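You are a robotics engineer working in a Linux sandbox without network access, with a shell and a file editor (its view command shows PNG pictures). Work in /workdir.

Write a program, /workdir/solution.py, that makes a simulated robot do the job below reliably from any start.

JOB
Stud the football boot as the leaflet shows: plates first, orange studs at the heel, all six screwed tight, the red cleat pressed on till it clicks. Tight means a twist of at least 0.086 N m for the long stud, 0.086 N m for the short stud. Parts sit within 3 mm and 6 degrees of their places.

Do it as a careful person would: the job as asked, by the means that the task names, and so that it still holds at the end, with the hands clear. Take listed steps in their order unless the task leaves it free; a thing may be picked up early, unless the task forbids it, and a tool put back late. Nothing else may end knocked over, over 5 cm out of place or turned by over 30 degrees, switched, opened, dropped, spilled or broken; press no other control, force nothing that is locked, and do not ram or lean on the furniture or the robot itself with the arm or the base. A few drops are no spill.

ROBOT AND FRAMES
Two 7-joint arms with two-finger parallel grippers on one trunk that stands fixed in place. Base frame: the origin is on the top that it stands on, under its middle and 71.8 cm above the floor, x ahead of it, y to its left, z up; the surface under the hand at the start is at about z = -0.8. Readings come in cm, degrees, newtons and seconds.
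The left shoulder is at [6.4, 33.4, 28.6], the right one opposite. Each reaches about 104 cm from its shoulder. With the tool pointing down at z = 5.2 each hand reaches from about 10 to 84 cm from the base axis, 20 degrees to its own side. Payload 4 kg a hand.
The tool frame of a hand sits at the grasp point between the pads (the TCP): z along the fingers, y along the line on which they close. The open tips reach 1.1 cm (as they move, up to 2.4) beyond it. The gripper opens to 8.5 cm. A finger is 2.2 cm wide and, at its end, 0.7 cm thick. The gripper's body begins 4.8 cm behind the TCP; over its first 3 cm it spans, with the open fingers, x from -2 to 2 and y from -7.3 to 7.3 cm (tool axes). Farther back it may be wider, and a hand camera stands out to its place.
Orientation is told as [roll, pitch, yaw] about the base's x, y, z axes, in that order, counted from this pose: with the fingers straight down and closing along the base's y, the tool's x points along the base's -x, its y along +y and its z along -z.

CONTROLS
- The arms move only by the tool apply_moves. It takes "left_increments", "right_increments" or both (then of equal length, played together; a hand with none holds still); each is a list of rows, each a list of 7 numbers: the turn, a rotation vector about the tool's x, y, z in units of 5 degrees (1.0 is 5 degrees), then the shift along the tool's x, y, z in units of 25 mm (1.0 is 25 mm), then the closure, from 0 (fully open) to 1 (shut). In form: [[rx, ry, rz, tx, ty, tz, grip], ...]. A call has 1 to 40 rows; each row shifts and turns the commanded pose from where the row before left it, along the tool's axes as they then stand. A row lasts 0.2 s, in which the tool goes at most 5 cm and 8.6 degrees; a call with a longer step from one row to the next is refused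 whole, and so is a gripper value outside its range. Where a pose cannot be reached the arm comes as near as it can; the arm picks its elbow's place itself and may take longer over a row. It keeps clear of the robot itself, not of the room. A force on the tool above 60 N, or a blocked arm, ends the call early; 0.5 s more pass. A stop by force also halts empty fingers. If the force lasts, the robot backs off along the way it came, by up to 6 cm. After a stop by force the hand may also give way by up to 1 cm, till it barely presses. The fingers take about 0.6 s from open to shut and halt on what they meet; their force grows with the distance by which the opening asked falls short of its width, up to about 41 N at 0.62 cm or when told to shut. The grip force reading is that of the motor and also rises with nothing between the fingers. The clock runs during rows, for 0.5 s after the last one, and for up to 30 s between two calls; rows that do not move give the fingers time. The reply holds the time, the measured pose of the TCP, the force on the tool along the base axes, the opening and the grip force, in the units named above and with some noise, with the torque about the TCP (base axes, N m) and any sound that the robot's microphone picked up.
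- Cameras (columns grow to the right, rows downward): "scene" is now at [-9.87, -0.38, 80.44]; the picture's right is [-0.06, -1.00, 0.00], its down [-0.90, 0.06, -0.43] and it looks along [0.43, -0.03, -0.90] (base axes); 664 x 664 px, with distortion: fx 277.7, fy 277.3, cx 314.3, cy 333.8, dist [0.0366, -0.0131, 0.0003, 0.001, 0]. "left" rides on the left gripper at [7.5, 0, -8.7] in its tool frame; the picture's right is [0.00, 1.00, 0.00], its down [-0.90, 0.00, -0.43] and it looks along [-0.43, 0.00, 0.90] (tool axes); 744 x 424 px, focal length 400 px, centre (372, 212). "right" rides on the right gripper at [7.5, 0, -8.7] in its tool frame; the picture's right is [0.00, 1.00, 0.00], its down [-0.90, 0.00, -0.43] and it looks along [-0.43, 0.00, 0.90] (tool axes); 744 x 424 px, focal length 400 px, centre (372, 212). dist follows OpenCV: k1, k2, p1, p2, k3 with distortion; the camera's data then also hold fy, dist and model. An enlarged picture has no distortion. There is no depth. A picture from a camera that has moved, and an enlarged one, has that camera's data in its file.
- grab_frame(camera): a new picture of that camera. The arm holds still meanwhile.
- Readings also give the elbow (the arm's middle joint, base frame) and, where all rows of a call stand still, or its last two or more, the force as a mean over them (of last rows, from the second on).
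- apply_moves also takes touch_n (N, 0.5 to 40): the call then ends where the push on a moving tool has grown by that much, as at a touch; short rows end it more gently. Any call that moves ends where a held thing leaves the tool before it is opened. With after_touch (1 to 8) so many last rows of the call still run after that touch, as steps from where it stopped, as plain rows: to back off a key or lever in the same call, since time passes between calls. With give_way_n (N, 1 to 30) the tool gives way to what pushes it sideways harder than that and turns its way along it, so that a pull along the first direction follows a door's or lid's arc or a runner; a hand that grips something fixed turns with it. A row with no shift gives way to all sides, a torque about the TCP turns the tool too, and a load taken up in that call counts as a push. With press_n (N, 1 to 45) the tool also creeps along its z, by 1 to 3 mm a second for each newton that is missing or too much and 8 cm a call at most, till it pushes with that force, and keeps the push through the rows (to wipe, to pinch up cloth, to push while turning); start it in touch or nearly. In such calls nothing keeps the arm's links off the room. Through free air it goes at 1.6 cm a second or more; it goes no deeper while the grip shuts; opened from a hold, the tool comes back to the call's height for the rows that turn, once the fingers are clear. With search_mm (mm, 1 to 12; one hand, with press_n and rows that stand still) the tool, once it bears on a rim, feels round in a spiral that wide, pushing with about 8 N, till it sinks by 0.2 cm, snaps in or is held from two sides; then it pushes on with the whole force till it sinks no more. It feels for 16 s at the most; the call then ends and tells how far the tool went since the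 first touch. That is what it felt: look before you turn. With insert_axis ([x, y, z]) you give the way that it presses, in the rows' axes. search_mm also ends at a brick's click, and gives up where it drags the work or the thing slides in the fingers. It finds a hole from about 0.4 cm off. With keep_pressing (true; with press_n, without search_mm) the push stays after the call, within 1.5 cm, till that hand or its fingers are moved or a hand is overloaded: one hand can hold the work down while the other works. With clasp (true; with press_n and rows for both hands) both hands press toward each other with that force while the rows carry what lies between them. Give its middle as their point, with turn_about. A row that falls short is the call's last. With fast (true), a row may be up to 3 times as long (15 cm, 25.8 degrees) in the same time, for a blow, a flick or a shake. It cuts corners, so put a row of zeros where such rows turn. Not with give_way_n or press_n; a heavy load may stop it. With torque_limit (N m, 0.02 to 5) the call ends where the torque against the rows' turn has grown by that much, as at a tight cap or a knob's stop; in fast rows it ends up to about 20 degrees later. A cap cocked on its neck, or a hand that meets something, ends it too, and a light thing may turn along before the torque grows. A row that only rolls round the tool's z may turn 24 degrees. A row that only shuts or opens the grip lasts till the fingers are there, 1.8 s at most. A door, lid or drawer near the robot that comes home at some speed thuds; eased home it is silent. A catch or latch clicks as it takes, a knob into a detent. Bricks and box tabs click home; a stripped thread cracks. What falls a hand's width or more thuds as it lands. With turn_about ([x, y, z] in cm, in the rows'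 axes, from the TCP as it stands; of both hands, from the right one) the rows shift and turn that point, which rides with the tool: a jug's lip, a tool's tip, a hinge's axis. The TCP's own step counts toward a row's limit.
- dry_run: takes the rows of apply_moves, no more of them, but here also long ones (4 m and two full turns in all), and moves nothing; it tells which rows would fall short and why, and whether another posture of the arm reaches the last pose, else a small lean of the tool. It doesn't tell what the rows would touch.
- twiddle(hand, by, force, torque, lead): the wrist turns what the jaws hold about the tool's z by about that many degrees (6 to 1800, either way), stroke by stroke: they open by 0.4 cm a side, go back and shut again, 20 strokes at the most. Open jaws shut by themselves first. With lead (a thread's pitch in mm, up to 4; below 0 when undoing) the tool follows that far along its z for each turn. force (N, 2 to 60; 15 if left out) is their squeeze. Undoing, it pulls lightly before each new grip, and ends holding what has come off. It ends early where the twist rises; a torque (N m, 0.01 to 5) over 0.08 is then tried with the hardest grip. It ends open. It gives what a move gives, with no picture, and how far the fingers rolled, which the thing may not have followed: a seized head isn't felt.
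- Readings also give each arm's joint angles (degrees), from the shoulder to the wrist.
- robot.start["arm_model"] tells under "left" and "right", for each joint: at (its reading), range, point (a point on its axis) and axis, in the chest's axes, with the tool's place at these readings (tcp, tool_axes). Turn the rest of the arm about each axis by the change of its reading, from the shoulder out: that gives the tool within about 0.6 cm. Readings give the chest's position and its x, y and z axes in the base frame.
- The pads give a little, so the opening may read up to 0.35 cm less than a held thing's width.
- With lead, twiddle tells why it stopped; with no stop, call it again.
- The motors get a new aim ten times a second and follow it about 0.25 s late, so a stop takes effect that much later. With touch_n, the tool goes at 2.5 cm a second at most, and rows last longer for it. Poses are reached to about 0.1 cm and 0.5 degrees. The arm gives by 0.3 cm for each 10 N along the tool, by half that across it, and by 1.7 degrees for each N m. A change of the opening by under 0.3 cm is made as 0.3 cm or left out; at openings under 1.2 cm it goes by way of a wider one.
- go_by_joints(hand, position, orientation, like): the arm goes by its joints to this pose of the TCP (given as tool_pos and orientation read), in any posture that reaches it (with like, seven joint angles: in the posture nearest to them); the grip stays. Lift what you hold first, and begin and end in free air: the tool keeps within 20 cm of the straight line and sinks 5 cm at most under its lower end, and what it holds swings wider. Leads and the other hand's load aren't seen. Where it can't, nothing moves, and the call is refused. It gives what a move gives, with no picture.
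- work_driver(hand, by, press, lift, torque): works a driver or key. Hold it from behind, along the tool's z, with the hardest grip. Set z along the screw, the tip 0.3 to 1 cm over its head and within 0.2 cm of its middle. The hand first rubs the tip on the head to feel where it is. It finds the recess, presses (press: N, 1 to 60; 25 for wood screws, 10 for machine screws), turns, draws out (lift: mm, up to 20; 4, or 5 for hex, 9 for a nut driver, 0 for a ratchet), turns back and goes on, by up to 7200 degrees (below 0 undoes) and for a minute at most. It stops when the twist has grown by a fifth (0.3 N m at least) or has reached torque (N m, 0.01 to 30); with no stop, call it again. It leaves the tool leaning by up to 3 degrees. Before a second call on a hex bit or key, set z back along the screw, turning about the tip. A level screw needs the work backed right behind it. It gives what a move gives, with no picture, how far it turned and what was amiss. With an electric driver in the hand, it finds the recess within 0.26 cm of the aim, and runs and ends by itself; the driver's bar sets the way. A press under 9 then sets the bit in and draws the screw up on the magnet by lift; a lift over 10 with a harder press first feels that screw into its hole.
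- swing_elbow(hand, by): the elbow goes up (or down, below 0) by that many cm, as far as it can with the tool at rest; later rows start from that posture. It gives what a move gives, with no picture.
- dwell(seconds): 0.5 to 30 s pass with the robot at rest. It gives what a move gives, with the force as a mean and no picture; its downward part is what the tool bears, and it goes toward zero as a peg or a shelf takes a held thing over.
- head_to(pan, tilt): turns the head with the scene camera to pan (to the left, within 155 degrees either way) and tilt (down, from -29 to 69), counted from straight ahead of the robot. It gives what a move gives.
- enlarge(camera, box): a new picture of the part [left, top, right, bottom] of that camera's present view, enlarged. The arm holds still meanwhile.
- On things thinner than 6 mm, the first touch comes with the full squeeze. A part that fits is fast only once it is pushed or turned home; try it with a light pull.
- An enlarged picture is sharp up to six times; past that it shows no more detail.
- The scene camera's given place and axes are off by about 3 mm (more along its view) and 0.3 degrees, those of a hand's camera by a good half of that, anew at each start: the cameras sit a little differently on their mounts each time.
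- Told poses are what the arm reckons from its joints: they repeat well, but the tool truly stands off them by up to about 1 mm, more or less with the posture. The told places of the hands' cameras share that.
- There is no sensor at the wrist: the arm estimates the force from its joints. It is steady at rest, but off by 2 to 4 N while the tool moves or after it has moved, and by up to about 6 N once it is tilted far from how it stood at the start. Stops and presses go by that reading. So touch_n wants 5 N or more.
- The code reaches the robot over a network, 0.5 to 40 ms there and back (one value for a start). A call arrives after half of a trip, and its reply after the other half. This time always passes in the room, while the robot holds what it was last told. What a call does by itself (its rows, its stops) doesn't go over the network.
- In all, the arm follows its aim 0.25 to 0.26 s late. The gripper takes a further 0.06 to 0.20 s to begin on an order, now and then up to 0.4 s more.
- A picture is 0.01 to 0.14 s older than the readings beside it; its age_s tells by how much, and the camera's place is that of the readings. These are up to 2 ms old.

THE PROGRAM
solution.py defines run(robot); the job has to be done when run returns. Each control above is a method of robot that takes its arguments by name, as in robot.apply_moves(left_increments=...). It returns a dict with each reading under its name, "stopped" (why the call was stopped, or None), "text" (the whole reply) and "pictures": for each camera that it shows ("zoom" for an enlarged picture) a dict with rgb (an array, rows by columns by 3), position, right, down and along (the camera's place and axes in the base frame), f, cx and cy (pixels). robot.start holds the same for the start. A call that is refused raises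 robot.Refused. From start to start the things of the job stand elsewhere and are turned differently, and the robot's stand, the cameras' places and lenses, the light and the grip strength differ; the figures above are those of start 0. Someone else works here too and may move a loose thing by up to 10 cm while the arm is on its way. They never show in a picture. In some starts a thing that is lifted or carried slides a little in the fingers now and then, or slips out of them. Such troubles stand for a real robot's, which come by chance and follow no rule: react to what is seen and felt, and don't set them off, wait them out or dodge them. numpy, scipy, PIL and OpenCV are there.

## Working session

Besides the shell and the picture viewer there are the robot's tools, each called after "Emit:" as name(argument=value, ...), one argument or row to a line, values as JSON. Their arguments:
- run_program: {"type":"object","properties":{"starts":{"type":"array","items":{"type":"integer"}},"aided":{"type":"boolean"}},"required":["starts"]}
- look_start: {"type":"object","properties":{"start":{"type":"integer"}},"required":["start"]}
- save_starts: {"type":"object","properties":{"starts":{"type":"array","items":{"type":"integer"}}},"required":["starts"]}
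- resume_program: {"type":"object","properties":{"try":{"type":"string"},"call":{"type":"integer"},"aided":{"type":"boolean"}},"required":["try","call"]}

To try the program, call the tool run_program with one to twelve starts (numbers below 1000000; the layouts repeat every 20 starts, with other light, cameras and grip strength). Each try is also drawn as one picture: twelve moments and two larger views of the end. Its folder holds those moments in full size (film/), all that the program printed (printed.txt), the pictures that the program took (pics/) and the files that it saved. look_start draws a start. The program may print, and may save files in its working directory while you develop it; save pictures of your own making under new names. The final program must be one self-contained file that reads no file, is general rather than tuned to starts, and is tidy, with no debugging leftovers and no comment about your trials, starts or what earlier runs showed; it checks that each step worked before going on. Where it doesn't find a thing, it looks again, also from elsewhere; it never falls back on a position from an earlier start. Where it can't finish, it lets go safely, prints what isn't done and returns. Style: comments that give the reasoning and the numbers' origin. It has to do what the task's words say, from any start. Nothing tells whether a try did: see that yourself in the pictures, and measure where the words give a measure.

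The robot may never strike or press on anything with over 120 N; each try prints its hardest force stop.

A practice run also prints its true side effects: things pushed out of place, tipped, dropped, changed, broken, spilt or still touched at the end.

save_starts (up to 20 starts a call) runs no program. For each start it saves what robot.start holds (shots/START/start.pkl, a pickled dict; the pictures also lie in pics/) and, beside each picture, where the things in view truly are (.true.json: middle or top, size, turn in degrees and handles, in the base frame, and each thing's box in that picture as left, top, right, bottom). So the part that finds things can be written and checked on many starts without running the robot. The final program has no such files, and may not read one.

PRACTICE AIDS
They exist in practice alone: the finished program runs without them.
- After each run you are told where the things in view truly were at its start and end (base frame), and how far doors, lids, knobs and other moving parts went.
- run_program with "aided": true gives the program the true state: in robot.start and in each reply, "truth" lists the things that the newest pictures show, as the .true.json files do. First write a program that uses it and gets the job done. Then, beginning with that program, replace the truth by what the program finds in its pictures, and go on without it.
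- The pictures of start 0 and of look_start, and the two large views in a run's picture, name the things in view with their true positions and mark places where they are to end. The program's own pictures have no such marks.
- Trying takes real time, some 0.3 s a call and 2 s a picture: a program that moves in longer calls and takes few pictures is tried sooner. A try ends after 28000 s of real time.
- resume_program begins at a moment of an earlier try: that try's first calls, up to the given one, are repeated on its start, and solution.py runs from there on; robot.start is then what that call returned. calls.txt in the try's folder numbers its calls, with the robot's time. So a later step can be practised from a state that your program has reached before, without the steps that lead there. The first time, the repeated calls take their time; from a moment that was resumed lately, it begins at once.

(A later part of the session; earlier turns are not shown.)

```bash
cd /workdir && sed -n '/^class Shape/,$p' src/b_fit.py
```

```text
class Shape:
    """A thing made of convex solids, with the edges that a camera sees on it.

    holes lists (middle, radius, outward z sign) of round holes in its flat faces. Their rims
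    count threefold: they are what has to meet the posts, and tell top from bottom.
    """

    def __init__(self, solids, holes=(), spacing=0.12):
        self.solids = [np.asarray(s, float) for s in solids]
        self.corners = np.vstack(self.solids)
        self.planes, rows = [planes_of(solid) for solid in self.solids], []
        for solid in self.solids:
            hull = ConvexHull(solid)
            for i, (triangle, others) in enumerate(zip(hull.simplices, hull.neighbors)):
                for k, j in enumerate(others):
                    n, m = hull.equations[i, :3], hull.equations[j, :3]
                    if j > i and n @ m < 0.9999:
                        a, b = solid[np.delete(triangle, k)]
                        length = np.linalg.norm(b - a)
                        count = int(length / spacing) + 1
                        rows += [[*(a + (b - a) * (s + 0.5) / count), *unit(b - a), *n, *m,
                                  length / count] for s in range(count)]
        for middle, radius, sign in holes:
            rows += [[*(middle + radius * level(a)), *level(a + 90), *(sign * UP), 0, 0, 0,
                      3 * radius * np.radians(15)] for a in range(0, 360, 15)]
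        rows = np.array(rows)
        # Where two solids meet flush, the seam between them does not show.
        at, n, m = rows[:, 0:3], 0.03 * rows[:, 6:9], 0.03 * rows[:, 9:12]
        one, other, both = (distance(self.planes, at + probe) < -0.005 for probe in (n - m, m - n, n + m))
        rows = rows[~((one | other) & ~both & m.any(1))]
        self.points, self.tangents = rows[:, 0:3], rows[:, 3:6]
        self.sides, self.lengths = (rows[:, 6:9], rows[:, 9:12]), rows[:, 12]
        self.sharp = (self.sides[0] * self.sides[1]).sum(1) < np.cos(np.radians(30))

    def hides(self, points, eye):
        """Which of the points lie inside or behind the shape, seen from the eye."""
        hidden = np.zeros(len(points), bool)
        for planes in self.planes:
            height = points @ planes[:, :3].T + planes[:, 3] + 0.015
            rate = (eye - points) @ planes[:, :3].T + 1e-12
            enters = np.where(rate < 0, -height / rate, 0).max(1).clip(0)
            leaves = np.where(rate > 0, -height / rate, 1).min(1)
            hidden |= enters < leaves
        return hidden

    def edges(self, eye):
        """Indices of the outline and crease points seen from the eye."""
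        first, second = (((eye - self.points) * n).sum(1) > 0 for n in self.sides)
        seen = np.flatnonzero((first != second) | (self.sharp & first))
        return seen[~self.hides(self.points[seen], eye)]


def box(x, y, z):
    return np.array(list(itertools.product(x, y, z)), float)


def surface_points(solid, spacing):
    """The corners of a solid, and points about spacing apart on its faces."""
    points = []
    for triangle in solid[ConvexHull(solid).simplices]:
        n = int(2 * np.linalg.norm(triangle - np.roll(triangle, 1, 0), axis=1).max() / spacing) + 1
        points += [np.array([i, j, n - i - j]) @ triangle / n for i in range(n + 1) for j in range(n + 1 - i)]
    points = np.array(points)
    return np.vstack([solid, points[np.unique(points // spacing, axis=0, return_index=True)[1]]])


def lathe(profile, sides=24):
    """Corners of a turned solid from its (radius, height) pairs."""
    return np.array([r * level(a * 360 / sides) + h * UP for r, h in profile for a in range(sides)])


# ---------------------------------------------------------------- pictures

class View:
    """A picture with its camera.

    mount corrects the told pose (cm and degrees in the camera's axes); white is the colour
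    in which this camera shows a white thing.
    """

    def __init__(self, picture, mount=np.zeros(6), white=np.ones(3)):
        self.rgb, self.white = np.ascontiguousarray(picture["rgb"]), white
        self.f = picture["f"]
        self.centre = np.array([picture["cx"], picture["cy"]]) - 0.5
        u, _, vt = np.linalg.svd(np.c_[picture["right"], picture["down"], picture["along"]])
        self.told = u @ vt, np.array(picture["position"], float)
        self.R, self.eye = self.corrected(mount)
        self.smooth = cv2.GaussianBlur(self.rgb.astype(np.float32), (0, 0), 0.9)
        self.free = np.ones(self.rgb.shape[:2], np.uint8)

    def corrected(self, mount):
        R, eye = self.told
        return R @ turn_by(mount[3:]), eye + R @ mount[:3]

    def pixels(self, local):
        return self.f * local[..., :2] / np.maximum(local[..., 2:], 0.1) + self.centre

    def project(self, points):
        return self.pixels((np.asarray(points) - self.eye) @ self.R)

    def ray(self, pixel):
        flat = (np.asarray(pixel, float) - self.centre) / self.f
        return unit(flat @ self.R[:, :2].T + self.R[:, 2])

    def on_level(self, pixel, z):
        ray = self.ray(pixel)
        return self.eye + ray * (z - self.eye[2]) / ray[..., 2:]

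    def scale(self, point):
        """Pixels per cm at that point."""
        return self.f / max((point - self.eye) @ self.R[:, 2], 0.1)

    def sample(self, image, pixels):
        # OpenCV takes maps of at most 32767 rows, so the pixels are laid out 256 to a row.
        count = pixels.size // 2
        rows = np.resize(pixels.astype(np.float32), (count // 256 + 1, 256, 2))
        out = cv2.remap(image, rows, None, cv2.INTER_LINEAR, borderMode=cv2.BORDER_REPLICATE)
        return out.reshape(-1, *image.shape[2:])[:count].reshape(pixels.shape[:-1] + image.shape[2:])

    def shows(self, pixels, border=3):
        rows, columns = self.free.shape
        inside = ((pixels > border) & (pixels < [columns - border, rows - border])).all(-1)
        return inside & (self.sample(self.free, pixels) > 0)

    def paint(self, image, solids, value=1, rim=0):
        """Fill the solids' outlines, widened by rim pixels."""
        for solid in solids:
            outline = cv2.convexHull(np.round(self.project(solid) * 8).astype(np.int32))
            cv2.fillConvexPoly(image, outline, value, shift=3)
            if rim >= 1:
                cv2.polylines(image, [outline], True, value, int(2 * rim), shift=3)
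        return image

    def coloured(self, colour):
        """Mask of the free pixels that pass colour(log red/green, log green/blue, grey level)."""
        red, green, blue = np.log(self.smooth * (self.white.mean() / self.white) + 8).transpose(2, 0, 1)
        return colour(red - green, green - blue, self.smooth.mean(2)) * self.free


def match_edges(view, shape, R, t, reach):
    """Look across each edge of the shape (posed in the camera's axes) for a step in colour.

    Gives the model points, the edges' normals, the pixels found, and for each point the
    length of edge that it stands for and how clear its step is (0 to 1).
    """
    seen = shape.edges(-R.T @ t)
    here = view.pixels(shape.points[seen] @ R.T + t)
    shown = view.shows(here)
    seen, here = seen[shown], here[shown]
    if len(seen) == 0:
        return None
    points, scale = shape.points[seen], view.f / t[2]
    along = (view.pixels((points + 0.01 * shape.tangents[seen]) @ R.T + t) - here) * 100 + 1e-9
    length = shape.lengths[seen] * np.linalg.norm(along, axis=1) / scale
    along = unit(along)
    normal = along[:, ::-1] * [1, -1]
    span = max(reach * scale, 2.0)
    offsets = np.arange(-round(span * 2) - 2, round(span * 2) + 3) / 2
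    line = here[:, None] + normal[:, None] * offsets[:, None]
    colours = sum(view.sample(view.smooth, line + along[:, None] * s) for s in (-1.2, 0, 1.2)) / 3
    # Dividing by the root of the brightness lets edges in shade count like lit ones.
    step = np.linalg.norm(colours[:, 2:] - colours[:, :-2], axis=2)
    step *= np.sqrt(120 / (colours[:, 1:-1].mean(2) + 20))
    before, middle, after = step[:, :-2], step[:, 1:-1], step[:, 2:]
    peaks = (middle >= before) & (middle > after)
    worth = peaks * np.sqrt(middle) * np.exp(-0.7 * (offsets[2:-2] / span) ** 2)
    pick = np.arange(len(seen)), worth.argmax(1)
    a, b, c = before[pick], middle[pick], after[pick]
    shift = offsets[2:-2][pick[1]] + np.clip(0.25 * (a - c) / (a - 2 * b + c - 1e-6), -0.5, 0.5)
    clear = np.clip((b - 2.0) / 6.0, 0, 1) * peaks[pick]
    return points, normal, here + normal * shift[:, None], length, clear


FIXED = 1e-4    # the spread of a number that a fit is to leave alone


def fit_edges(sights, x0, spread, reaches):
    """Adjust the numbers x till the shapes' edges lie on the pictures' edges.

    sights lists (view, shape, locate), where locate(x, view) gives the shape's axes and
    origin in that camera's axes. spread tells how far each number may be off x0, reaches
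    how far (cm) to look for an edge in each round. Gives x and, for each sight, the share
    of its edges that the picture bears out (nan if none are in the picture).
    """
    x0, spread = np.array(x0, float), np.array(spread, float)
    x = x0.copy()
    for reach in reaches:
        found = [match_edges(view, shape, *locate(x, view), reach) for view, shape, locate in sights]
        used = [(sight, match) for sight, match in zip(sights, found) if match is not None]
        if not used:
            return x, np.full(len(sights), np.nan)

        def misses(x):
            out = []
            for (view, _, locate), (points, normal, pixels, _, _) in used:
                R, t = locate(x, view)
                local = points @ R.T + t
                out.append(((view.pixels(local) - pixels) * normal).sum(1) * local[:, 2] / view.f)
            return out

        # An edge is found to 0.3 mm or a pixel, anew on each stretch three times that long.
        errors = [max(0.03, locate(x, view)[1][2] / view.f) for (view, _, locate), _ in used]
        trust = np.concatenate([match[3] * match[4] / (3 * error ** 3)
                                for (_, match), error in zip(used, errors)])
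        miss = np.concatenate(misses(x))
        J = np.array([(np.concatenate(misses(x + d)) - miss) * 100 for d in np.diag(spread) / 100]).T
        step = np.zeros(len(x))
        for _ in range(5):
            weight = trust / (1 + ((miss + J @ step) / (reach / 3)) ** 2)
            step = -np.linalg.solve(J.T @ (J * weight[:, None]) + np.eye(len(x)),
                                    J.T @ (weight * miss) + (x - x0) / spread)
        x = x + step * spread
    left = iter(misses(x))
    shares = [np.nan if match is None else
              np.average(match[4] * (np.abs(next(left)) < 0.6 * reaches[-1]), weights=match[3] + 1e-9)
              for match in found]
    return x, np.array(shares)


def upright(x, view):
    """For fit_edges: a thing that stands at x[:3], turned to the heading x[3]."""
    return view.R.T @ turn(UP, x[3]), view.R.T @ (x[:3] - view.eye)


def grid(near, span, step):
    """Level places around a point, span cm either way (or span[0] along x, span[1] along y)."""
    x, y = (np.arange(-half, half + step / 2, step) for half in np.broadcast_to(span, 2))
    return near[:3] + np.stack(np.meshgrid(x, y, [0]), -1).reshape(-1, 3)


def search_edges(view, shape, places, headings, step):
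    """Try an upright shape at all the places, which lie step cm apart, and at each heading.

    Gives the place and heading where most of its edges have a parallel edge in the picture.
    """
    near = places.mean(0)
    gx, gy = (cv2.Sobel(view.smooth, cv2.CV_32F, *order, scale=1 / 8) for order in ((1, 0), (0, 1)))
    field = np.dstack([(gx * gx - gy * gy).sum(2), (2 * gx * gy).sum(2), (gx * gx + gy * gy).sum(2)])
    # A slope of 2.5 grey levels a pixel stands out from grain; steeper ones count no more.
    field = field[..., :2] / (field[..., 2:] + 3 * 2.5 ** 2) * view.free[..., None]
    field = cv2.GaussianBlur(field, (0, 0), 0.6 * step * view.scale(near))
    field[[0, -1]] = field[:, [0, -1]] = 0
    local = ((places - view.eye) @ view.R).astype(np.float32)
    best, best_worth = None, -np.inf
    for heading in headings:
        R, t = upright(np.r_[near, heading], view)
        seen = shape.edges(-R.T @ t)
        shown = view.shows(view.pixels(shape.points[seen] @ R.T + t))
        if shown.any() and np.ptp(places, axis=0).max() < 5:
            seen = seen[shown]
        run = np.cumsum(shape.lengths[seen])
        seen = seen[np.searchsorted(run, np.linspace(0, run[-1], 90, endpoint=False))]
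        points = shape.points[seen] @ R.T
        along = view.pixels(points + t + 0.01 * shape.tangents[seen] @ R.T) - view.pixels(points + t)
        twice = 2 * np.arctan2(along[:, 1], along[:, 0])
        found = view.sample(field, view.pixels(local[:, None] + points.astype(np.float32)))
        worth = -found.reshape(len(places), -1) @ np.c_[np.cos(twice), np.sin(twice)].ravel()
        if worth.max() > best_worth:
            best, best_worth = np.r_[places[worth.argmax()], heading], worth.max()
    return best


def locate_upright(view, shape, places, headings, step):
    """Search as above, then fit. Gives place and heading, and the share of edges borne out."""
    x = search_edges(view, shape, places, headings, step)
    x, shares = fit_edges([(view, shape, upright)], x, [1, 1, FIXED, 4], np.array([1.5, 1, 0.7, 0.6]) * step)
    return x, np.nan_to_num(shares[0])


def meeting_point(views, pixels):
    """The point nearest to the rays through one pixel of each view."""
    across = [np.eye(3) - np.outer(ray, ray) for ray in map(View.ray, views, pixels)]
    return np.linalg.solve(sum(across), sum(a @ view.eye for a, view in zip(across, views)))
```

```bash
cd /workdir && ls && wc -l src/*.py && cat src/a_base.py src/c_hand.py
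```

```text
build.sh
dev.py
e1.py
e2.py
e3.py
e4.py
e5.py
ends.py
gr.py
hist.py
lint.py
mt.py
nt.sh
o1.txt
old
pics
pv.py
runs
shots
solution.py
src
st.py
start0
sub.py
t13.py
t14.py
t15.py
t16.py
t17.py
t7.py
t9.py
tr.sh
x1.py
x2.py
x3.py
  142 src/a_base.py
  286 src/b_fit.py
  246 src/c_hand.py
   98 src/d_things.py
  175 src/e_parts.py
  231 src/f_scene.py
  192 src/g_plan.py
  106 src/h_spanner.py
  428 src/j_job.py
   36 src/x_collect.py
   65 src/x_log.py
 2005 total
import collections
import contextlib
import functools
import itertools
import re

import cv2
import numpy as np
from scipy.optimize import least_squares
from scipy.spatial import ConvexHull
from scipy.spatial.transform import Rotation

UP = np.array([0.0, 0.0, 1.0])
FINGERS_DOWN = np.diag([-1.0, 1.0, -1.0])


class Trouble(Exception):
    """A step did not work; the message says which."""


# ---------------------------------------------------------------- geometry

def unit(v):
    v = np.asarray(v, float)
    return v / np.linalg.norm(v, axis=-1, keepdims=True)


def turn(axis, degrees):
    return Rotation.from_rotvec(unit(axis) * np.radians(degrees)).as_matrix()


def turn_by(vector):
    """Rotation matrix of a rotation vector in degrees."""
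    return cv2.Rodrigues(np.radians(np.asarray(vector, float)))[0]


def turn_between(a, b):
    """Rotation vector (degrees, in a's axes) that takes the axes a to the axes b."""
    return np.degrees(Rotation.from_matrix(a.T @ b).as_rotvec())


def level(heading):
    return np.array([np.cos(np.radians(heading)), np.sin(np.radians(heading)), 0.0])


def heading_of(v):
    return float(np.degrees(np.arctan2(v[1], v[0])))


def wrap(angle, period=360.0):
    return (angle + period / 2) % period - period / 2


def down(yaw):
    """Tool axes with the fingers straight down; the camera looks toward heading yaw."""
    return turn(UP, yaw) @ FINGERS_DOWN


def leaning(lean):
    """Tool axes leant about the closing line; above 0 the camera goes up."""
    return turn([0, 1, 0], lean) @ FINGERS_DOWN


def at_height(p, z):
    return np.array([p[0], p[1], z])


# ---------------------------------------------------------------- the arms

class Chain:
    """Kinematics of one arm, from robot.start["arm_model"]."""

    def __init__(self, model, chest):
        self.zero = np.array(model["at"], float)
        self.low, self.high = np.array(model["range"], float).T
        self.points = np.array(model["point"], float) + chest
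        self.axes = unit(model["axis"])
        self.tcp = np.array(model["tcp"], float) + chest
        self.tool = np.array(model["tool_axes"], float).T

    def forward(self, q):
        """TCP, tool axes, and each joint's point and axis at the angles q."""
        R, t = np.eye(3), np.zeros(3)
        points, axes = np.empty((7, 3)), np.empty((7, 3))
        for i in range(7):
            points[i], axes[i] = R @ self.points[i] + t, R @ self.axes[i]
            step = turn_by(axes[i] * (q[i] - self.zero[i]))
            R, t = step @ R, step @ (t - points[i]) + points[i]
        return R @ self.tcp + t, R @ self.tool, points, axes

    def solve(self, p, R, seed, swivel=0.0):
        """Angles that reach the pose with the third joint at swivel, or None.

        With the third joint at 0 the elbow stands straight above the line from
        shoulder to wrist, well clear of the head's pole and of the table.
        """
        q = np.array(seed, float)
        q[2] = swivel
        free = [0, 1, 3, 4, 5, 6]
        for _ in range(60):
            tcp, tool, points, axes = self.forward(q)
            miss = np.r_[(p - tcp) / 30, cv2.Rodrigues(R @ tool.T)[0].ravel()]
            if np.abs(miss).max() < 1e-3:
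                q = wrap(q)
                return q
            J = np.vstack([np.cross(axes, tcp - points).T / 30, axes.T])[:, free]
            step = np.degrees(np.linalg.solve(J.T @ J + 1e-4 * np.eye(6), J.T @ miss))
            q[free] += step * min(1.0, 25 / np.abs(step).max())
        return None

    def slack(self, q):
        """Degrees to the nearest joint limit."""
        return float(min((q - self.low).min(), (self.high - q).min()))

    def posture(self, p, R):
        """An elbow-up posture for the pose with room to the joint limits, or None."""
        wrist = p - R[:, 2] * np.linalg.norm(self.tcp - self.points[5])
        base = heading_of(wrist - self.points[0]) * self.axes[0][2]
        best, best_worth = None, -np.inf
        seed = [base, 15, 0, 110, 10, 55, 0]
        for swivel in (0, 20, -20, 40, -40):
            q = self.solve(p, R, seed, swivel)
            if q is None:
                continue
            if swivel == 0:
                seed = q
            flipped = wrap(q * [1, 1, 1, 1, 1, -1, 1] + [0, 0, 0, 0, 180, 0, 180])
            for option in (q, flipped):
                worth = min(self.slack(option), 8) - abs(swivel) / 10 - 3 * (option[5] < 0)
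                if self.slack(option) > 1 and worth > best_worth:
                    best, best_worth = option, worth
            if best_worth > 6:
                break
        return best

    def lifted(self, q, p, R, z):
        """The posture that q at the pose turns into as the tool rises straight to z, or None."""
        for height in np.linspace(p[2], z, int(abs(z - p[2]) / 8) + 2)[1:]:
            before, q = q, None if q is None else self.solve(at_height(p, height), R, q, q[2])
            if q is None or self.slack(q) < 1 or np.abs(q - before).max() > 50:
                return None
        return q


# ---------------------------------------------------------------- a hand

WIDE_OPEN = 8.5
TIP = 2.45      # the finger tips touch this far beyond the TCP at openings under 3 cm
CRUISE = 33.0   # at this TCP height the tips clear the leaflet, the tallest thing at 26.5 cm
CAMERA = np.array([7.5, 0, -8.7])


def finger_solids(opening):
    """Pads, their backing and the linkage in the tool's frame, as the cameras show them."""
    h = opening / 2
    pad = np.vstack([box([-x, x], [h, h + 0.7], [z])
                     for x, z in ((0.8, TIP), (1.02, TIP - 0.1), (1.1, TIP - 0.3), (1.1, -1.2))])
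    backing = box([-1.1, 1.1], [h, h + 1.4], [1.3, -1.2])
    linkage = np.vstack([box([-1.9, 1.9], [h, h + 2.7], [-1.2]), box([-2, 2], [0, 7], [-6.3, -8.2])])
    return [solid * [1, side, 1] for solid in (pad, backing, linkage) for side in (-1, 1)]


@functools.lru_cache(maxsize=None)
def hand_points(opening):
    """Points all over the hand, up to the wrist; the bulky pieces are taken 0.5 cm larger."""
    pieces = finger_solids(opening) + [
        lathe([(4.2, -7.5), (4.2, -13)], 12), lathe([(5.2, -13), (6.5, -37)], 12),
        box([-5.7, 0], [-2.5, 2.5], [-8.4, -13]),       # the camera's clamp
        box([0, 11], [-3, 3], [-7.5, -12]),             # the camera
        box([0, 8.7], [-5, 5], [-13.3, -17.5])]         # the arm's own camera housing
    return np.vstack([surface_points(solid, spacing)
                      for solid, spacing in zip(pieces, [0.6] * 2 + [1.0] * 2 + [2.5] * 7)])


class Hand:
    """An arm with its gripper and camera.

    p and R are the measured pose; aim_p and aim_R the commanded one, from which rows go on.
    """

    def __init__(self, robot, name):
        self.robot, self.name = robot, name
        self.chain = Chain(robot.start["arm_model"][name], np.array(robot.start["chest position"]))
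        self.foot = at_height(self.chain.points[0], 0)
        self.mount, self.white = np.zeros(6), np.ones(3)
        self.sole = None        # the sole's height as this arm reckons it
        self.clicked = False
        self.read(robot.start)
        self.aim_p, self.aim_R, self.opening = self.p, self.R, WIDE_OPEN

    def read(self, reply):
        def reading(key):
            return np.array(reply[f"{self.name}_{key}"], float)

        self.p, self.q = reading("tool_pos"), reading("joint angles")
        self.R = Rotation.from_euler("xyz", reading("orientation"), True).as_matrix() @ FINGERS_DOWN
        self.gap, self.squeeze = float(reading("finger_gap")), float(reading("gripper_force"))
        self.force = reading("force")
        self.clicked |= bool(re.search("heard.*(snap|click)", reply["text"]))

    def call(self, control, **arguments):
        """Use one of the robot's controls. Tells why it stopped early, if it did."""
        try:
            reply = control(**arguments)
        except self.robot.Refused:
            self.aim_p, self.aim_R = self.p, self.R
            raise
        self.read(reply)
        if reply["stopped"]:
            self.aim_p, self.aim_R = self.p, self.R
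        return reply["stopped"]

    def bearing(self, p):
        return heading_of(p - self.foot)

    def easy_yaw(self, p, near=None):
        """The yaw at p with the last joint in mid-range, or the nearest to it of near and its opposite."""
        middle = self.bearing(p) + 180
        return middle if near is None else middle + wrap(near - middle, 180)

    def reach(self, p):
        return np.linalg.norm((p - self.foot)[:2])

    def play(self, poses, **options):
        """Go through (place, axes, opening) poses, one to a row.

        The arm takes a row's shift in whole tenths of a millimetre; what is left over goes into the next row.
        """
        for first in range(0, len(poses), 40):
            rows = []
            for p, R, opening in poses[first:first + 40]:
                turning, shift = np.round(turn_between(self.aim_R, R), 1), np.round((p - self.aim_p) @ self.aim_R, 2)
                rows.append(np.r_[turning / 5, shift / 2.5, np.clip(1 - opening / WIDE_OPEN, 0, 1)].tolist())
                self.aim_p, self.aim_R = self.aim_p + self.aim_R @ shift, self.aim_R @ turn_by(turning)
                self.opening = opening
            stopped = self.call(self.robot.apply_moves, **{self.name + "_increments": rows}, **options)
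            if stopped:
                return stopped
        return None

    def move(self, p, R=None, step=3.0, opening=None, **options):
        """Go along a straight line. 8 degrees a row stay under the limit of 8.6.

        Something leaving the fingers stops the call but not the move; their opening tells of it.
        """
        R, opening = self.aim_R if R is None else R, self.opening if opening is None else opening
        for _ in range(2):
            whole = turn_between(self.aim_R, R)
            count = int(max(np.linalg.norm(p - self.aim_p) / step, np.linalg.norm(whole) / 8)) + 1
            stopped = self.play([(self.aim_p + (p - self.aim_p) * s, self.aim_R @ turn_by(whole * s), opening)
                                 for s in np.r_[np.arange(1, count + 1) / count, 1]], **options)
            if not stopped or "left the tool" not in stopped:
                break
        return stopped

    def rise(self, by, step=3.0):
        self.move(self.aim_p + by * UP, step=step)

    def settle(self, p, R):
        """Go to a pose and take out the millimetre that the joints' friction leaves."""
        self.move(p, R, step=1.0)
        for gain, near in ((0.8, 0.03), (0.5, 0.04), (0.4, 0.04), (0.4, 0.05), (0.3, 0.06), (0.3, 0.07)):
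            miss = (p - self.p) * [1, 1, 0.7]
            if not near < np.linalg.norm(miss) < 0.5:
                break
            self.move(self.aim_p + gain * miss)

    def trim(self):
        """Draw the reckoned aim toward the measured pose, so that no error adds up over the job."""
        self.aim_p = self.aim_p + 0.3 * (self.p - self.aim_p)
        self.aim_R = self.aim_R @ turn_by(0.3 * turn_between(self.aim_R, self.R))

    def set_jaws(self, opening):
        self.move(self.aim_p, opening=opening)

    def holds(self, width):
        return abs(self.gap - width) < 0.3

    def feel(self, depth, step=0.05):
        """Go down by up to depth cm; True if something stops the tool on the way.

        The force reading lags, so only slow rows end gently. It also jumps by some newtons when
        the joints turn round, so a stop counts as a touch only when a second push gets no farther.
        """
        goal, R, before = self.aim_p - depth * UP, self.aim_R, np.inf
        for force in (5, 5, 6, 7, 7, 8):
            stopped = self.move(goal, R, step, touch_n=force)
            if not stopped:
                return False
            if "row's line" in stopped:
                self.aim_p, self.aim_R = at_height(goal, self.p[2]), R
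            if before - self.p[2] < 0.04:
                break
            before, step = self.p[2], 0.05
        return True

    def press(self, force, **options):
        """Push straight down with that force, then ease off."""
        stopped = self.play([(self.aim_p, self.aim_R, self.opening)] * 10, press_n=force,
                            insert_axis=(-self.aim_R[2]).tolist(), **options)
        self.aim_p, self.aim_R = self.p, self.R
        return stopped

    def route(self, start, p, R, goal):
        """Poses on an arc round the arm's foot, turning as an even run of the joints to goal would."""
        q = self.q
        trims = [turn_between(self.chain.forward(a)[1], b) for a, b in ((q, self.aim_R), (goal, R))]
        first, last = (np.array([self.reach(v), self.bearing(v), v[2]]) for v in (start, p))

        def pose(s):
            reach, bearing, z = first + s * (last - first)
            axes = self.chain.forward(q + s * (goal - q))[1] @ turn_by((1 - s) * trims[0] + s * trims[1])
            return self.foot + reach * level(bearing) + z * UP, axes, self.opening

        tenths = [pose(s) for s in np.linspace(0, 1, 11)]
        rows = 10 * max(max(np.linalg.norm(b[0] - a[0]) / 4, np.linalg.norm(turn_between(a[1], b[1])) / 7.5)
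                        for a, b in zip(tenths, tenths[1:]))
        # Where a joint has to go faster than 9 degrees a row, the arm helps out by swinging its elbow.
        count = int(max(rows, np.abs(goal - q).max() / 9)) + 1
        return [pose(s) for s in np.r_[np.arange(1, count + 1) / count, 1]]

    def by_joints(self, p, R, goal):
        """Change the arm's posture; the tool may sink by 5 cm on the way, so it goes higher first."""
        self.rise(max(CRUISE + 5 - self.aim_p[2], 0))
        p = at_height(p, max(p[2], CRUISE + 5))
        angles = Rotation.from_matrix(R @ FINGERS_DOWN).as_euler("xyz", True)
        with contextlib.suppress(self.robot.Refused):
            if not self.call(self.robot.go_by_joints, hand=self.name, position=p.tolist(),
                             orientation=angles.tolist(), like=goal.tolist()):
                self.aim_p, self.aim_R = p, R

    def raise_elbow(self):
        """Rolling the tool makes the elbow creep sideways; swing it back to the top."""
        joints = self.chain.forward(self.q)[2]
        if abs((joints[3] - self.foot) @ level(self.bearing(joints[5]) + 90)) > 6:
            with contextlib.suppress(self.robot.Refused):
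                self.call(self.robot.swing_elbow, hand=self.name, by=15)

    def travel(self, p, R, goal):
        """Rise to the height of p, then go across to it through free air, into the posture goal."""
        if goal is None:
            raise Trouble(f"the {self.name} hand cannot reach {np.round(p, 1)}")
        stuck = False
        for _ in range(3):
            if p[2] - self.aim_p[2] > 0.5:
                self.rise(p[2] - self.aim_p[2])
            self.raise_elbow()
            if stuck or abs(goal[2] - self.q[2]) > 80 or goal[5] * self.q[5] < 0:
                self.by_joints(p, R, goal)
            stopped = self.play(self.route(self.aim_p, p, R, goal))
            if np.linalg.norm(self.p - p) < 1 and np.linalg.norm(turn_between(self.R, R)) < 3:
                return self.trim()
            self.aim_p, self.aim_R, stuck = self.p, self.R, not stopped
        raise Trouble(f"the {self.name} hand did not get to {np.round(p, 1)}")

    def park(self):
        """Wait at the arm's own side, clear of the other arm and of the head camera's view."""
        side = np.sign(self.foot[1])
        place = self.foot + 42 * level(45 * side) + 38 * UP
        if np.linalg.norm(self.aim_p - place) > 1:
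            R = down(self.easy_yaw(place))
            self.travel(place, R, self.chain.posture(place, R))

    def look(self, at=None, across=None):
        """A picture from the hand's camera, enlarged to show `across` cm around the point `at`."""
        if at is None:
            picture = self.robot.grab_frame(camera=self.name)["pictures"][self.name]
        else:
            # The camera's place, axes, focal length and picture size are those of the robot's data.
            x, y, z = self.R.T @ (at - self.p) - CAMERA
            depth = 0.903 * z - 0.43 * x
            middle = 400 * np.array([y, -0.903 * x - 0.43 * z]) / depth + [372, 212]
            half = np.array([372, 212]) * np.clip(400 * across / depth / 424, 1 / 6, 0.95)
            middle = np.clip(middle, half, [744, 424] - half)
            window = np.round(np.r_[middle - half, middle + half]).astype(int).tolist()
            picture = self.robot.enlarge(camera=self.name, box=window)["pictures"]["zoom"]
        view = View(picture, self.mount, self.white)
        # Wide open, the fingers draw back by 1.3 cm.
        back = 1.3 * (self.gap / WIDE_OPEN) ** 3 * self.R[:, 2]
        view.paint(view.free, placed(finger_solids(self.gap), self.R, self.p - back), 0, 0.1 * view.scale(self.p))
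        return view


def looking_at(point, yaw, z):
    """Pose at height z from which the camera, 25.5 degrees off the fingers, has the point in its middle."""
    R = down(yaw)
    eye = point + (z - CAMERA[2] - point[2]) * (UP - 0.477 * level(yaw))
    return eye - R @ CAMERA, R
```

```bash
cd /workdir && cat src/j_job.py
```

```text
# ---------------------------------------------------------------- the job

HOVER = 2.8     # held this far above its post, a part does not hide the post from the hand's camera


class Job:
    def __init__(self, robot):
        self.robot = robot
        self.hands = [Hand(robot, "right"), Hand(robot, "left")]
        self.scene = Scene(robot)
        self.grasp = None       # the grasp in force, if a hand holds a part
        self.troubles = Trouble, robot.Refused

    # ------------------------------------------------------------ getting about

    def park(self, but=None):
        for hand in sorted(self.hands, key=lambda hand: hand.aim_p[2]):
            if hand is not but:
                hand.park()

    def go(self, hand, p, R):
        """Go to a pose from above. The way across is the lowest clear one, so nothing can fall far."""
        self.park(but=hand)
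        obstacles = self.scene.obstacles()
        posture = hand.chain.posture(p, R)
        for z in (9, 22, 25, 28, CRUISE):
            z = max(z, p[2], min(hand.aim_p[2], CRUISE))
            start, goal = at_height(hand.aim_p, max(z, hand.aim_p[2])), hand.chain.lifted(posture, p, R, z)
            if z >= CRUISE or goal is not None and all(
                    min(obstacles.room(*pose)) > 1.6 for pose in hand.route(start, at_height(p, z), R, goal)):
                break
        hand.travel(at_height(p, z), R, goal)
        if hand.aim_p[2] - p[2] > 0.2:
            hand.move(p, R)
        if np.linalg.norm(hand.p - p) > 0.6:
            raise Trouble(f"the {hand.name} hand was stopped on its way")

    def survey(self):
        self.park()
        self.scene.survey()

    def hands_for(self, spot):
        """The hands, the nearer first."""
        return sorted(self.hands, key=lambda hand: hand.reach(spot))

    # ------------------------------------------------------------ the boot

    def find_boot(self, hand):
        scene = self.scene
        middle = scene.boot[:3]
        self.go(hand, *looking_at(middle, hand.easy_yaw(middle, scene.boot[3] + 90), CRUISE + 3))
        if not scene.find(hand.look(), SOLE, range(0, 360, 3), 0.5):
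            raise Trouble("the boot is not where it was")

    def touch(self, hand, point, opening, above):
        """The height at which the finger tips meet something within `above` cm of a point on the boot."""
        R = down(hand.easy_yaw(point, self.scene.boot[3] + 90))
        self.go(hand, point + (TIP + above + 2) * UP, R)
        hand.set_jaws(opening)
        hand.move(point + (TIP + above) * UP, R)
        if not hand.feel(2 * above):
            raise Trouble("the fingers met nothing")
        return hand.p[2] - TIP

    def calibrate(self, hand):
        """Feel the sole's height, and learn how the hand's camera truly sits on its mount.

        The posts must come out at the same places from three sides and from higher up.
        """
        TAG[0] = "cal"  #DEV
        scene = self.scene
        self.find_boot(hand)
        hand.sole = self.touch(hand, scene.on_boot(ARCH), 1.3, above=1.3)
        hand.rise(5)
        hand.set_jaws(WIDE_OPEN)
        pins = Shape(scene.pins(), spacing=0.08)
        marks = np.array([pin.mean(0) for pin in pins.solids])
        views, seen = [], []
        for side, height in ((-100, 10), (0, 10), (100, 10), (0, 28)):
            middle = scene.on_boot(marks.mean(0))
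            self.go(hand, *looking_at(middle, hand.easy_yaw(middle) + side, scene.boot[2] + height))
            view = hand.look(middle, 16)
            pinned = scene.pin_boot(view, hand.sole)
            if not pinned or seen and np.linalg.norm(scene.on_boot(marks.mean(0)) - middle) > 1.5:
                raise Trouble("the boot's posts are not to be made out")
            views.append(view)
            seen.append(view.project(scene.on_boot(marks)))

        def locate(x, view):
            R, eye = view.corrected(x[4:])
            return R.T @ turn(UP, x[3]), R.T @ (x[:3] - eye)

        def misses(x):
            out = [view.pixels(placed([marks], *locate(x, view))[0]) - pixels for view, pixels in zip(views, seen)]
            return np.r_[np.ravel(out), (x - told) / spread]

        # The mount is off by about 0.2 cm and 0.2 degrees.
        told, spread = np.r_[scene.boot, np.zeros(6)], np.array([1, 1, FIXED, 3] + [0.2] * 6)
        x = least_squares(misses, told).x
        x, shares = fit_edges([(view, pins, locate) for view in views], x, spread, [0.1, 0.07, 0.06, 0.06])
        note("cal", hand.name, x, shares)  #DEV
        if not shares.min() > 0.35:
            raise Trouble("the pictures of the boot do not agree")
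        scene.places[SOLE], hand.mount = x[:4], x[4:]
        hand.white = scene.white_in(views[-1])

    def prepare(self):
        scene = self.scene
        self.survey()
        by_head, view = scene.boot[:3], scene.views[0]
        for hand in self.hands:
            if not hand.mount.any():
                self.calibrate(hand)
        error = scene.boot[:3] - view.on_level(view.project(by_head), scene.boot[2])
        note("head error", error, scene.white, [h.white for h in self.hands])  #DEV
        if np.linalg.norm(error) < 2:
            scene.mount[:3] += error @ view.R

    # ------------------------------------------------------------ fetching a part

    def viewpoints(self, hand, spot):
        """Two poses, best at right angles, from which the hand's camera sees a spot; or none."""
        obstacles, poses = self.scene.obstacles(), {}
        for yaw in range(0, 360, 20):
            p, R = looking_at(spot, yaw, CRUISE)
            if obstacles.in_sight(spot, p + R @ CAMERA) and min(obstacles.room(p, R, WIDE_OPEN)) > 4:
                q = hand.chain.posture(p, R)
                if q is not None and min(arm.reach(p) for arm in self.hands) > 19:
                    poses[yaw] = p, R, strain(hand, q)
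        pair = min(((a, b) for a, b in itertools.combinations(poses, 2) if abs(wrap(a - b)) >= 40), default=(),
                   key=lambda ab: abs(abs(wrap(ab[0] - ab[1])) - 90) / 40 + poses[ab[0]][2] + poses[ab[1]][2])
        return [poses[yaw][:2] for yaw in pair]

    def measure(self, kind, spot):
        """Look at a spot from two sides. Gives the part there, or None, and the views."""
        for hand in self.hands_for(spot):
            views = []
            for pose in self.viewpoints(hand, spot):
                self.go(hand, *pose)
                if hand.opening < WIDE_OPEN:
                    hand.set_jaws(WIDE_OPEN)
                views.append(hand.look(spot, 5 + 2 * kind.radius))
            if views:
                return (measure_plate if isinstance(kind, Plate) else measure_round)(views, kind, spot), views
        return None, []

    def spots_to_try(self, kind):
        """Spots where the head saw the kind's colour; then those seen by a hand, from all round the boot."""
        scene = self.scene
        yield from scene.likely_spots(kind)[:4]
        for offset in ([12, 0, 0], [0, -22, 0], [0, 22, 0], [-12, 0, 0], [0, -44, 0], [0, 44, 0]):
            at = at_height(scene.boot, scene.table) + offset
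            hand = self.hands_for(at)[0]
            self.go(hand, *looking_at(at, hand.easy_yaw(at), CRUISE))
            hand.set_jaws(WIDE_OPEN)
            scene.spot_parts(hand.look())
            yield from scene.likely_spots(kind)[:3]

    def find_part(self, kind):
        TAG[0] = "survey"  #DEV
        self.survey()
        note("loose", [(k.name[:5], *np.round(s, 1).tolist()) for k, s in self.scene.loose])  #DEV
        for spot in self.spots_to_try(kind):
            TAG[0] = "measure " + kind.name  #DEV
            part, views = self.measure(kind, spot)
            if part:
                self.scene.single_out(spot, part)
                return part, views
            self.scene.false.append((kind, spot))
            self.scene.loose = [item for item in self.scene.loose if item[1] is not spot]
        self.scene.false = [item for item in self.scene.false if item[0] is not kind]
        raise Trouble(f"no loose {kind.name} is to be seen")

    def tool_over(self, hand, site, grasp):
        """The tool's axes for putting a part on its site."""
        heading = self.scene.boot[3]
        if isinstance(site.kind, Plate):
            heading += 180 * (grasp.frame[:, 0] @ level(heading) < 0)
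        else:
            # Closing along the boot keeps the fingers off the plate's rib.
            heading = hand.easy_yaw(self.scene.on_boot(site.at), heading + 90)
        return turn(UP, heading) @ grasp.hold.R

    def pick(self, grasp, views):
        """Close on the part and lift it. Gives the part in the tool's frame."""
        hand, part, kind = grasp.hand, grasp.part, grasp.part.kind
        TAG[0] = "pick " + kind.name  #DEV
        self.park(but=hand)
        hand.set_jaws(grasp.opening)
        self.go(hand, grasp.p + 4 * UP, grasp.R)
        # A last look from near: someone may have moved the part meanwhile.
        lean = FIXED if part.tilt < 0.01 else 2
        near = hand.look(part.middle, 4 + 2 * kind.radius)
        now, share = fit_part(views + [near], part, [0.2, 0.2, 0.2, lean, lean, 5], [0.2, 0.12, 0.07, 0.07])
        note("near", now.middle, now.middle - part.middle, share, colour_share(near, now))  #DEV
        if share < 0.2 or colour_share(near, now) < 0.3:
            raise Trouble(f"the {kind.name} is no longer where it was")
        p = grasp.p + now.middle - part.middle
        hand.settle(p + (kind.height + 0.3) * UP, grasp.R)
        if hand.feel(hand.p[2] - p[2], step=0.15) and hand.p[2] - p[2] > 0.25:
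            raise Trouble(f"the fingers met something beside the {kind.name}")
        hand.set_jaws(0.0)
        note("closed", hand.p - p, hand.gap)  #DEV
        if not hand.holds(grasp.width):
            hand.set_jaws(grasp.opening)
            raise Trouble(f"the fingers missed the {kind.name}")
        # The closing jaws have squared the part up and centred it between them.
        held = Part(kind, grasp.hold.R.T, hand.R.T @ (now.t - hand.p) * [1, 0, 1])
        self.grasp = grasp
        # The parts weigh next to nothing: one that pulls back is caught on the boot.
        if hand.move(hand.aim_p + 1.5 * UP, step=0.25, touch_n=12):
            self.let_go(0.65)
            raise Trouble(f"the {kind.name} is stuck")
        return held

    def set_down(self):
        """Lower the held part till it touches, and let go."""
        grasp, hand = self.grasp, self.grasp.hand
        p, R = grasp.release
        if hand.holds(grasp.width):
            self.go(hand, p + 1.5 * UP, R)
        if hand.holds(grasp.width) and hand.feel(1.6, step=0.08):
            hand.rise(0.05)
        note("set down", hand.p - p, hand.gap)  #DEV
        self.let_go(1.5)
        hand.rise(3, step=1.0)

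    def let_go(self, play):
        self.grasp.hand.set_jaws(self.grasp.width + play)
        self.grasp = None

    def fetch(self, site):
        """Take a part for the site in a direct hold; one that has fallen over is stood up first."""
        kind, scene = site.kind, self.scene

        def liking(hand, grasp):
            if not grasp.hold.direct:
                return 0
            p, R = scene.on_boot(site.at) + (TIP + 1) * UP, self.tool_over(hand, site, grasp)
            q = obstacles.posture(hand, p, R) if obstacles.room(p, R, grasp.opening, (4, 10))[1] > 1.5 else None
            return -np.inf if q is None else -strain(hand, q)

        for _ in range(5):
            part, views = self.find_part(kind)
            obstacles = scene.obstacles()
            grasp = plan_grasp(obstacles, part, self.hands_for(part.t), liking)
            if grasp and not grasp.hold.direct:
                grasp.release = plan_set_down(scene, obstacles, grasp, self.hands)
            grasp and note("grasp", grasp.hand.name, grasp.p, grasp.R[:, 2], grasp.R[:, 0], grasp.worth, grasp.opening, {k: v for k, v in vars(grasp.hold).items() if k not in ("R", "grip")}, obstacles.room(grasp.p, grasp.R, grasp.opening, WAY_DOWN), grasp.release and (grasp.release[0], grasp.release[1][:, 2]))  #DEV
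            if grasp is None or grasp.release is None:
                raise Trouble(f"the fingers cannot get at the {kind.name}")
            held = self.pick(grasp, views)
            if grasp.hold.direct:
                return held
            self.set_down()
        raise Trouble(f"the {kind.name} does not stay upright")

    # ------------------------------------------------------------ putting it on

    def line_up(self, site, held):
        """Hover over the site and see in one picture how the part sits in the fingers and where the posts are.

        Gives the tool's pose that would have the part seated, and the part in the tool's frame.
        """
        scene, grasp, hand, kind = self.scene, self.grasp, self.grasp.hand, site.kind
        TAG[0] = "hover " + kind.name  #DEV

        def seated():
            R = self.tool_over(hand, site, grasp)
            return scene.on_boot(site.at) - R @ held.t, R

        for _ in range(4):
            p, R = seated()
            if hand.holds(grasp.width):
                self.go(hand, p + (POST_HEIGHT + HOVER - site.at[2]) * UP, R)
            if not hand.holds(grasp.width):
                raise Trouble(f"the {kind.name} slipped out of the fingers")
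            view = hand.look(scene.on_boot(site.at) + 1.5 * UP, 10)
            guess = held.moved(hand.R, hand.p)
            part, share = fit_held(view, guess, hand.R)
            note("in hand", hand.R.T @ (part.t - guess.t), part.middle, share, colour_share(view, part), hand.gap, self.robot.near(part.middle))  #DEV
            held = held.shifted(hand.R.T @ (part.t - guess.t))
            view.paint(view.free, part.solids, 0, 0.1 * view.scale(part.t))
            if not scene.pin_boot(view, hand.sole):
                self.find_boot(hand)
            elif np.linalg.norm(seated()[0] - p) < 0.5:
                return *seated(), held
        raise Trouble("the boot's posts are not to be made out")

    def put_on(self, site, held):
        """Lower the part over its posts or peg as far as it goes by itself, and let go."""
        hand, kind = self.grasp.hand, site.kind
        top = (PEG_HEIGHT if kind is CLEAT else POST_HEIGHT) - site.at[2]
        rest = THREAD if site.plate else BEAD if kind is CLEAT else 0
        hand.clicked = False
        for _ in range(3):
            p, R, held = self.line_up(site, held)
            hand.settle(p + (top + 0.4) * UP, R)
            note("settled", hand.p - p)  #DEV
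            hand.feel(top + 0.4 - rest + 0.2)
            note("touch", hand.p - p, hand.force)  #DEV
            on = hand.p[2] - p[2] < rest + 0.15
            if not on:
                on = hand.press(9, search_mm=3) and hand.p[2] - p[2] < rest + 0.4
                note("search", hand.p - p, hand.force)  #DEV
            if on:
                self.let_go(0.65)
                site.filled, site.turned, site.clicked = True, 0.0, hand.clicked
                return hand.rise(2.5, step=1.0)
            hand.rise(2.5, step=1.0)
        raise Trouble(f"the {kind.name} did not go on")

    def is_on(self, hand, site):
        """Look whether the part is at its site, and where the boot now is."""
        scene = self.scene
        TAG[0] = "check " + site.kind.name  #DEV
        for _ in range(2):
            at = scene.on_boot(site.at)
            self.go(hand, *looking_at(at, hand.easy_yaw(at, scene.boot[3] + 90), at[2] + 10))
            hand.set_jaws(WIDE_OPEN)
            view = hand.look(at, 14)
            whole = view.free.copy()
            view.paint(view.free, site.part.moved(*scene.pose(SOLE)).solids, 0, 0.3 * view.scale(at))
            if scene.pin_boot(view, hand.sole):
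                break
            self.find_boot(hand)
        else:
            raise Trouble("the boot is not to be made out from near")
        view.free, guess = whole, site.part.moved(*scene.pose(SOLE))
        part, share = fit_part([view], guess, [0.3, 0.3, FIXED, FIXED, FIXED, 20 if site.plate else 3],
                               [0.3, 0.2, 0.1, 0.07])
        note("is on", part.t - guess.t, share, colour_share(view, part), self.robot.near(part.middle))  #DEV
        return np.linalg.norm(part.t - guess.t) < 0.3 and share > 0.3 and colour_share(view, part) > 0.25

    def check_seat(self, hand, site):
        """Feel whether the part is right down."""
        top = self.scene.on_boot(site.at) + site.kind.height * UP
        excess = self.touch(hand, top, 0.0, above=0.8) - top[2]
        note("height", excess, site.clicked)  #DEV
        hand.rise(3)
        if excess > 0.2:
            raise Trouble(f"the {site.name} stands {10 * excess:.1f} mm too high")

    def press_home(self, hand, site):
        """Push on the cleat's top with the shut fingers; push fits take up to 45 N."""
        self.touch(hand, self.scene.on_boot(site.at) + site.kind.height * UP, 0.0, above=0.8)
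        for force in (25, 45, 45):
            if not hand.clicked:
                hand.press(force)
        site.clicked = hand.clicked
        hand.rise(3)
        if not site.clicked:
            raise Trouble("the cleat did not click")

    def fit(self, site):
        hand = self.hands[0]
        if not site.filled:
            held = self.fetch(site)
            hand = self.grasp.hand
            self.put_on(site, held)
        self.confirm(hand, site)
        if site.plate:
            hand.set_jaws(Spanner.LOOSE)
            post = self.scene.on_boot(site.at)
            self.go(hand, post + (TIP + 3) * UP, down(hand.easy_yaw(post)))
            Spanner(hand, self.scene, site).tighten()
            self.confirm(hand, site)
        if site.kind is CLEAT and not site.clicked:
            self.press_home(hand, site)
        if not isinstance(site.kind, Plate):
            self.check_seat(hand, site)
        site.done = True

    def confirm(self, hand, site):
        if not self.is_on(hand, site):
            site.filled = site.clicked = site.done = False
            raise Trouble(f"the {site.name} is not in its place")

    def make_safe(self):
        """Put down whatever is still held: where it came from, or else on what is under it."""
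        if self.grasp:
            hand = self.grasp.hand
            hand.rise(3)
            try:
                self.set_down()
            except self.troubles:
                hand.feel(hand.p[2] - TIP - self.scene.table, step=0.08)
                self.let_go(1.5)

    # ------------------------------------------------------------ the whole job

    def persist(self, step, *arguments):
        """Try a step several times. Gives None once it has worked, else what went wrong last."""
        for _ in range(4):
            try:
                self.make_safe()
                return step(*arguments)
            except self.troubles as trouble:
                reason = str(trouble)
                print("Trouble:", reason[:150])  #DEV
                note("TROUBLE", reason)  #DEV
        return reason

    def run(self):
        sites = self.scene.sites
        unprepared = self.persist(self.prepare)
        reasons = dict.fromkeys(sites, unprepared or "its plate is missing")
        plates = {site.kind: site for site in sites if isinstance(site.kind, Plate)}
        for _, step in itertools.groupby(sites, lambda site: type(site.kind)):
            # Each step gets a second round, since taking one part away may have made room at another.
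            for site in list(step) * 2:
                if sites.index(site) in SKIP or 0 <= STOP < sites.index(site): continue  #DEV
                if not (unprepared or site.done or site.plate and not plates[site.plate].done):
                    note("SITE", site.name)  #DEV
                    reasons[site] = self.persist(self.fit, site)
        unparked = self.persist(self.park)
        for site in sites:
            if sites.index(site) in SKIP or 0 <= STOP < sites.index(site): continue  #DEV
            if not site.done:
                print(f"Not done: the {site.name} ({reasons[site]}).")
        if unparked:
            print(f"Not done: taking the hands away ({unparked}).")


def run(robot):
    Job(robot).run()
```

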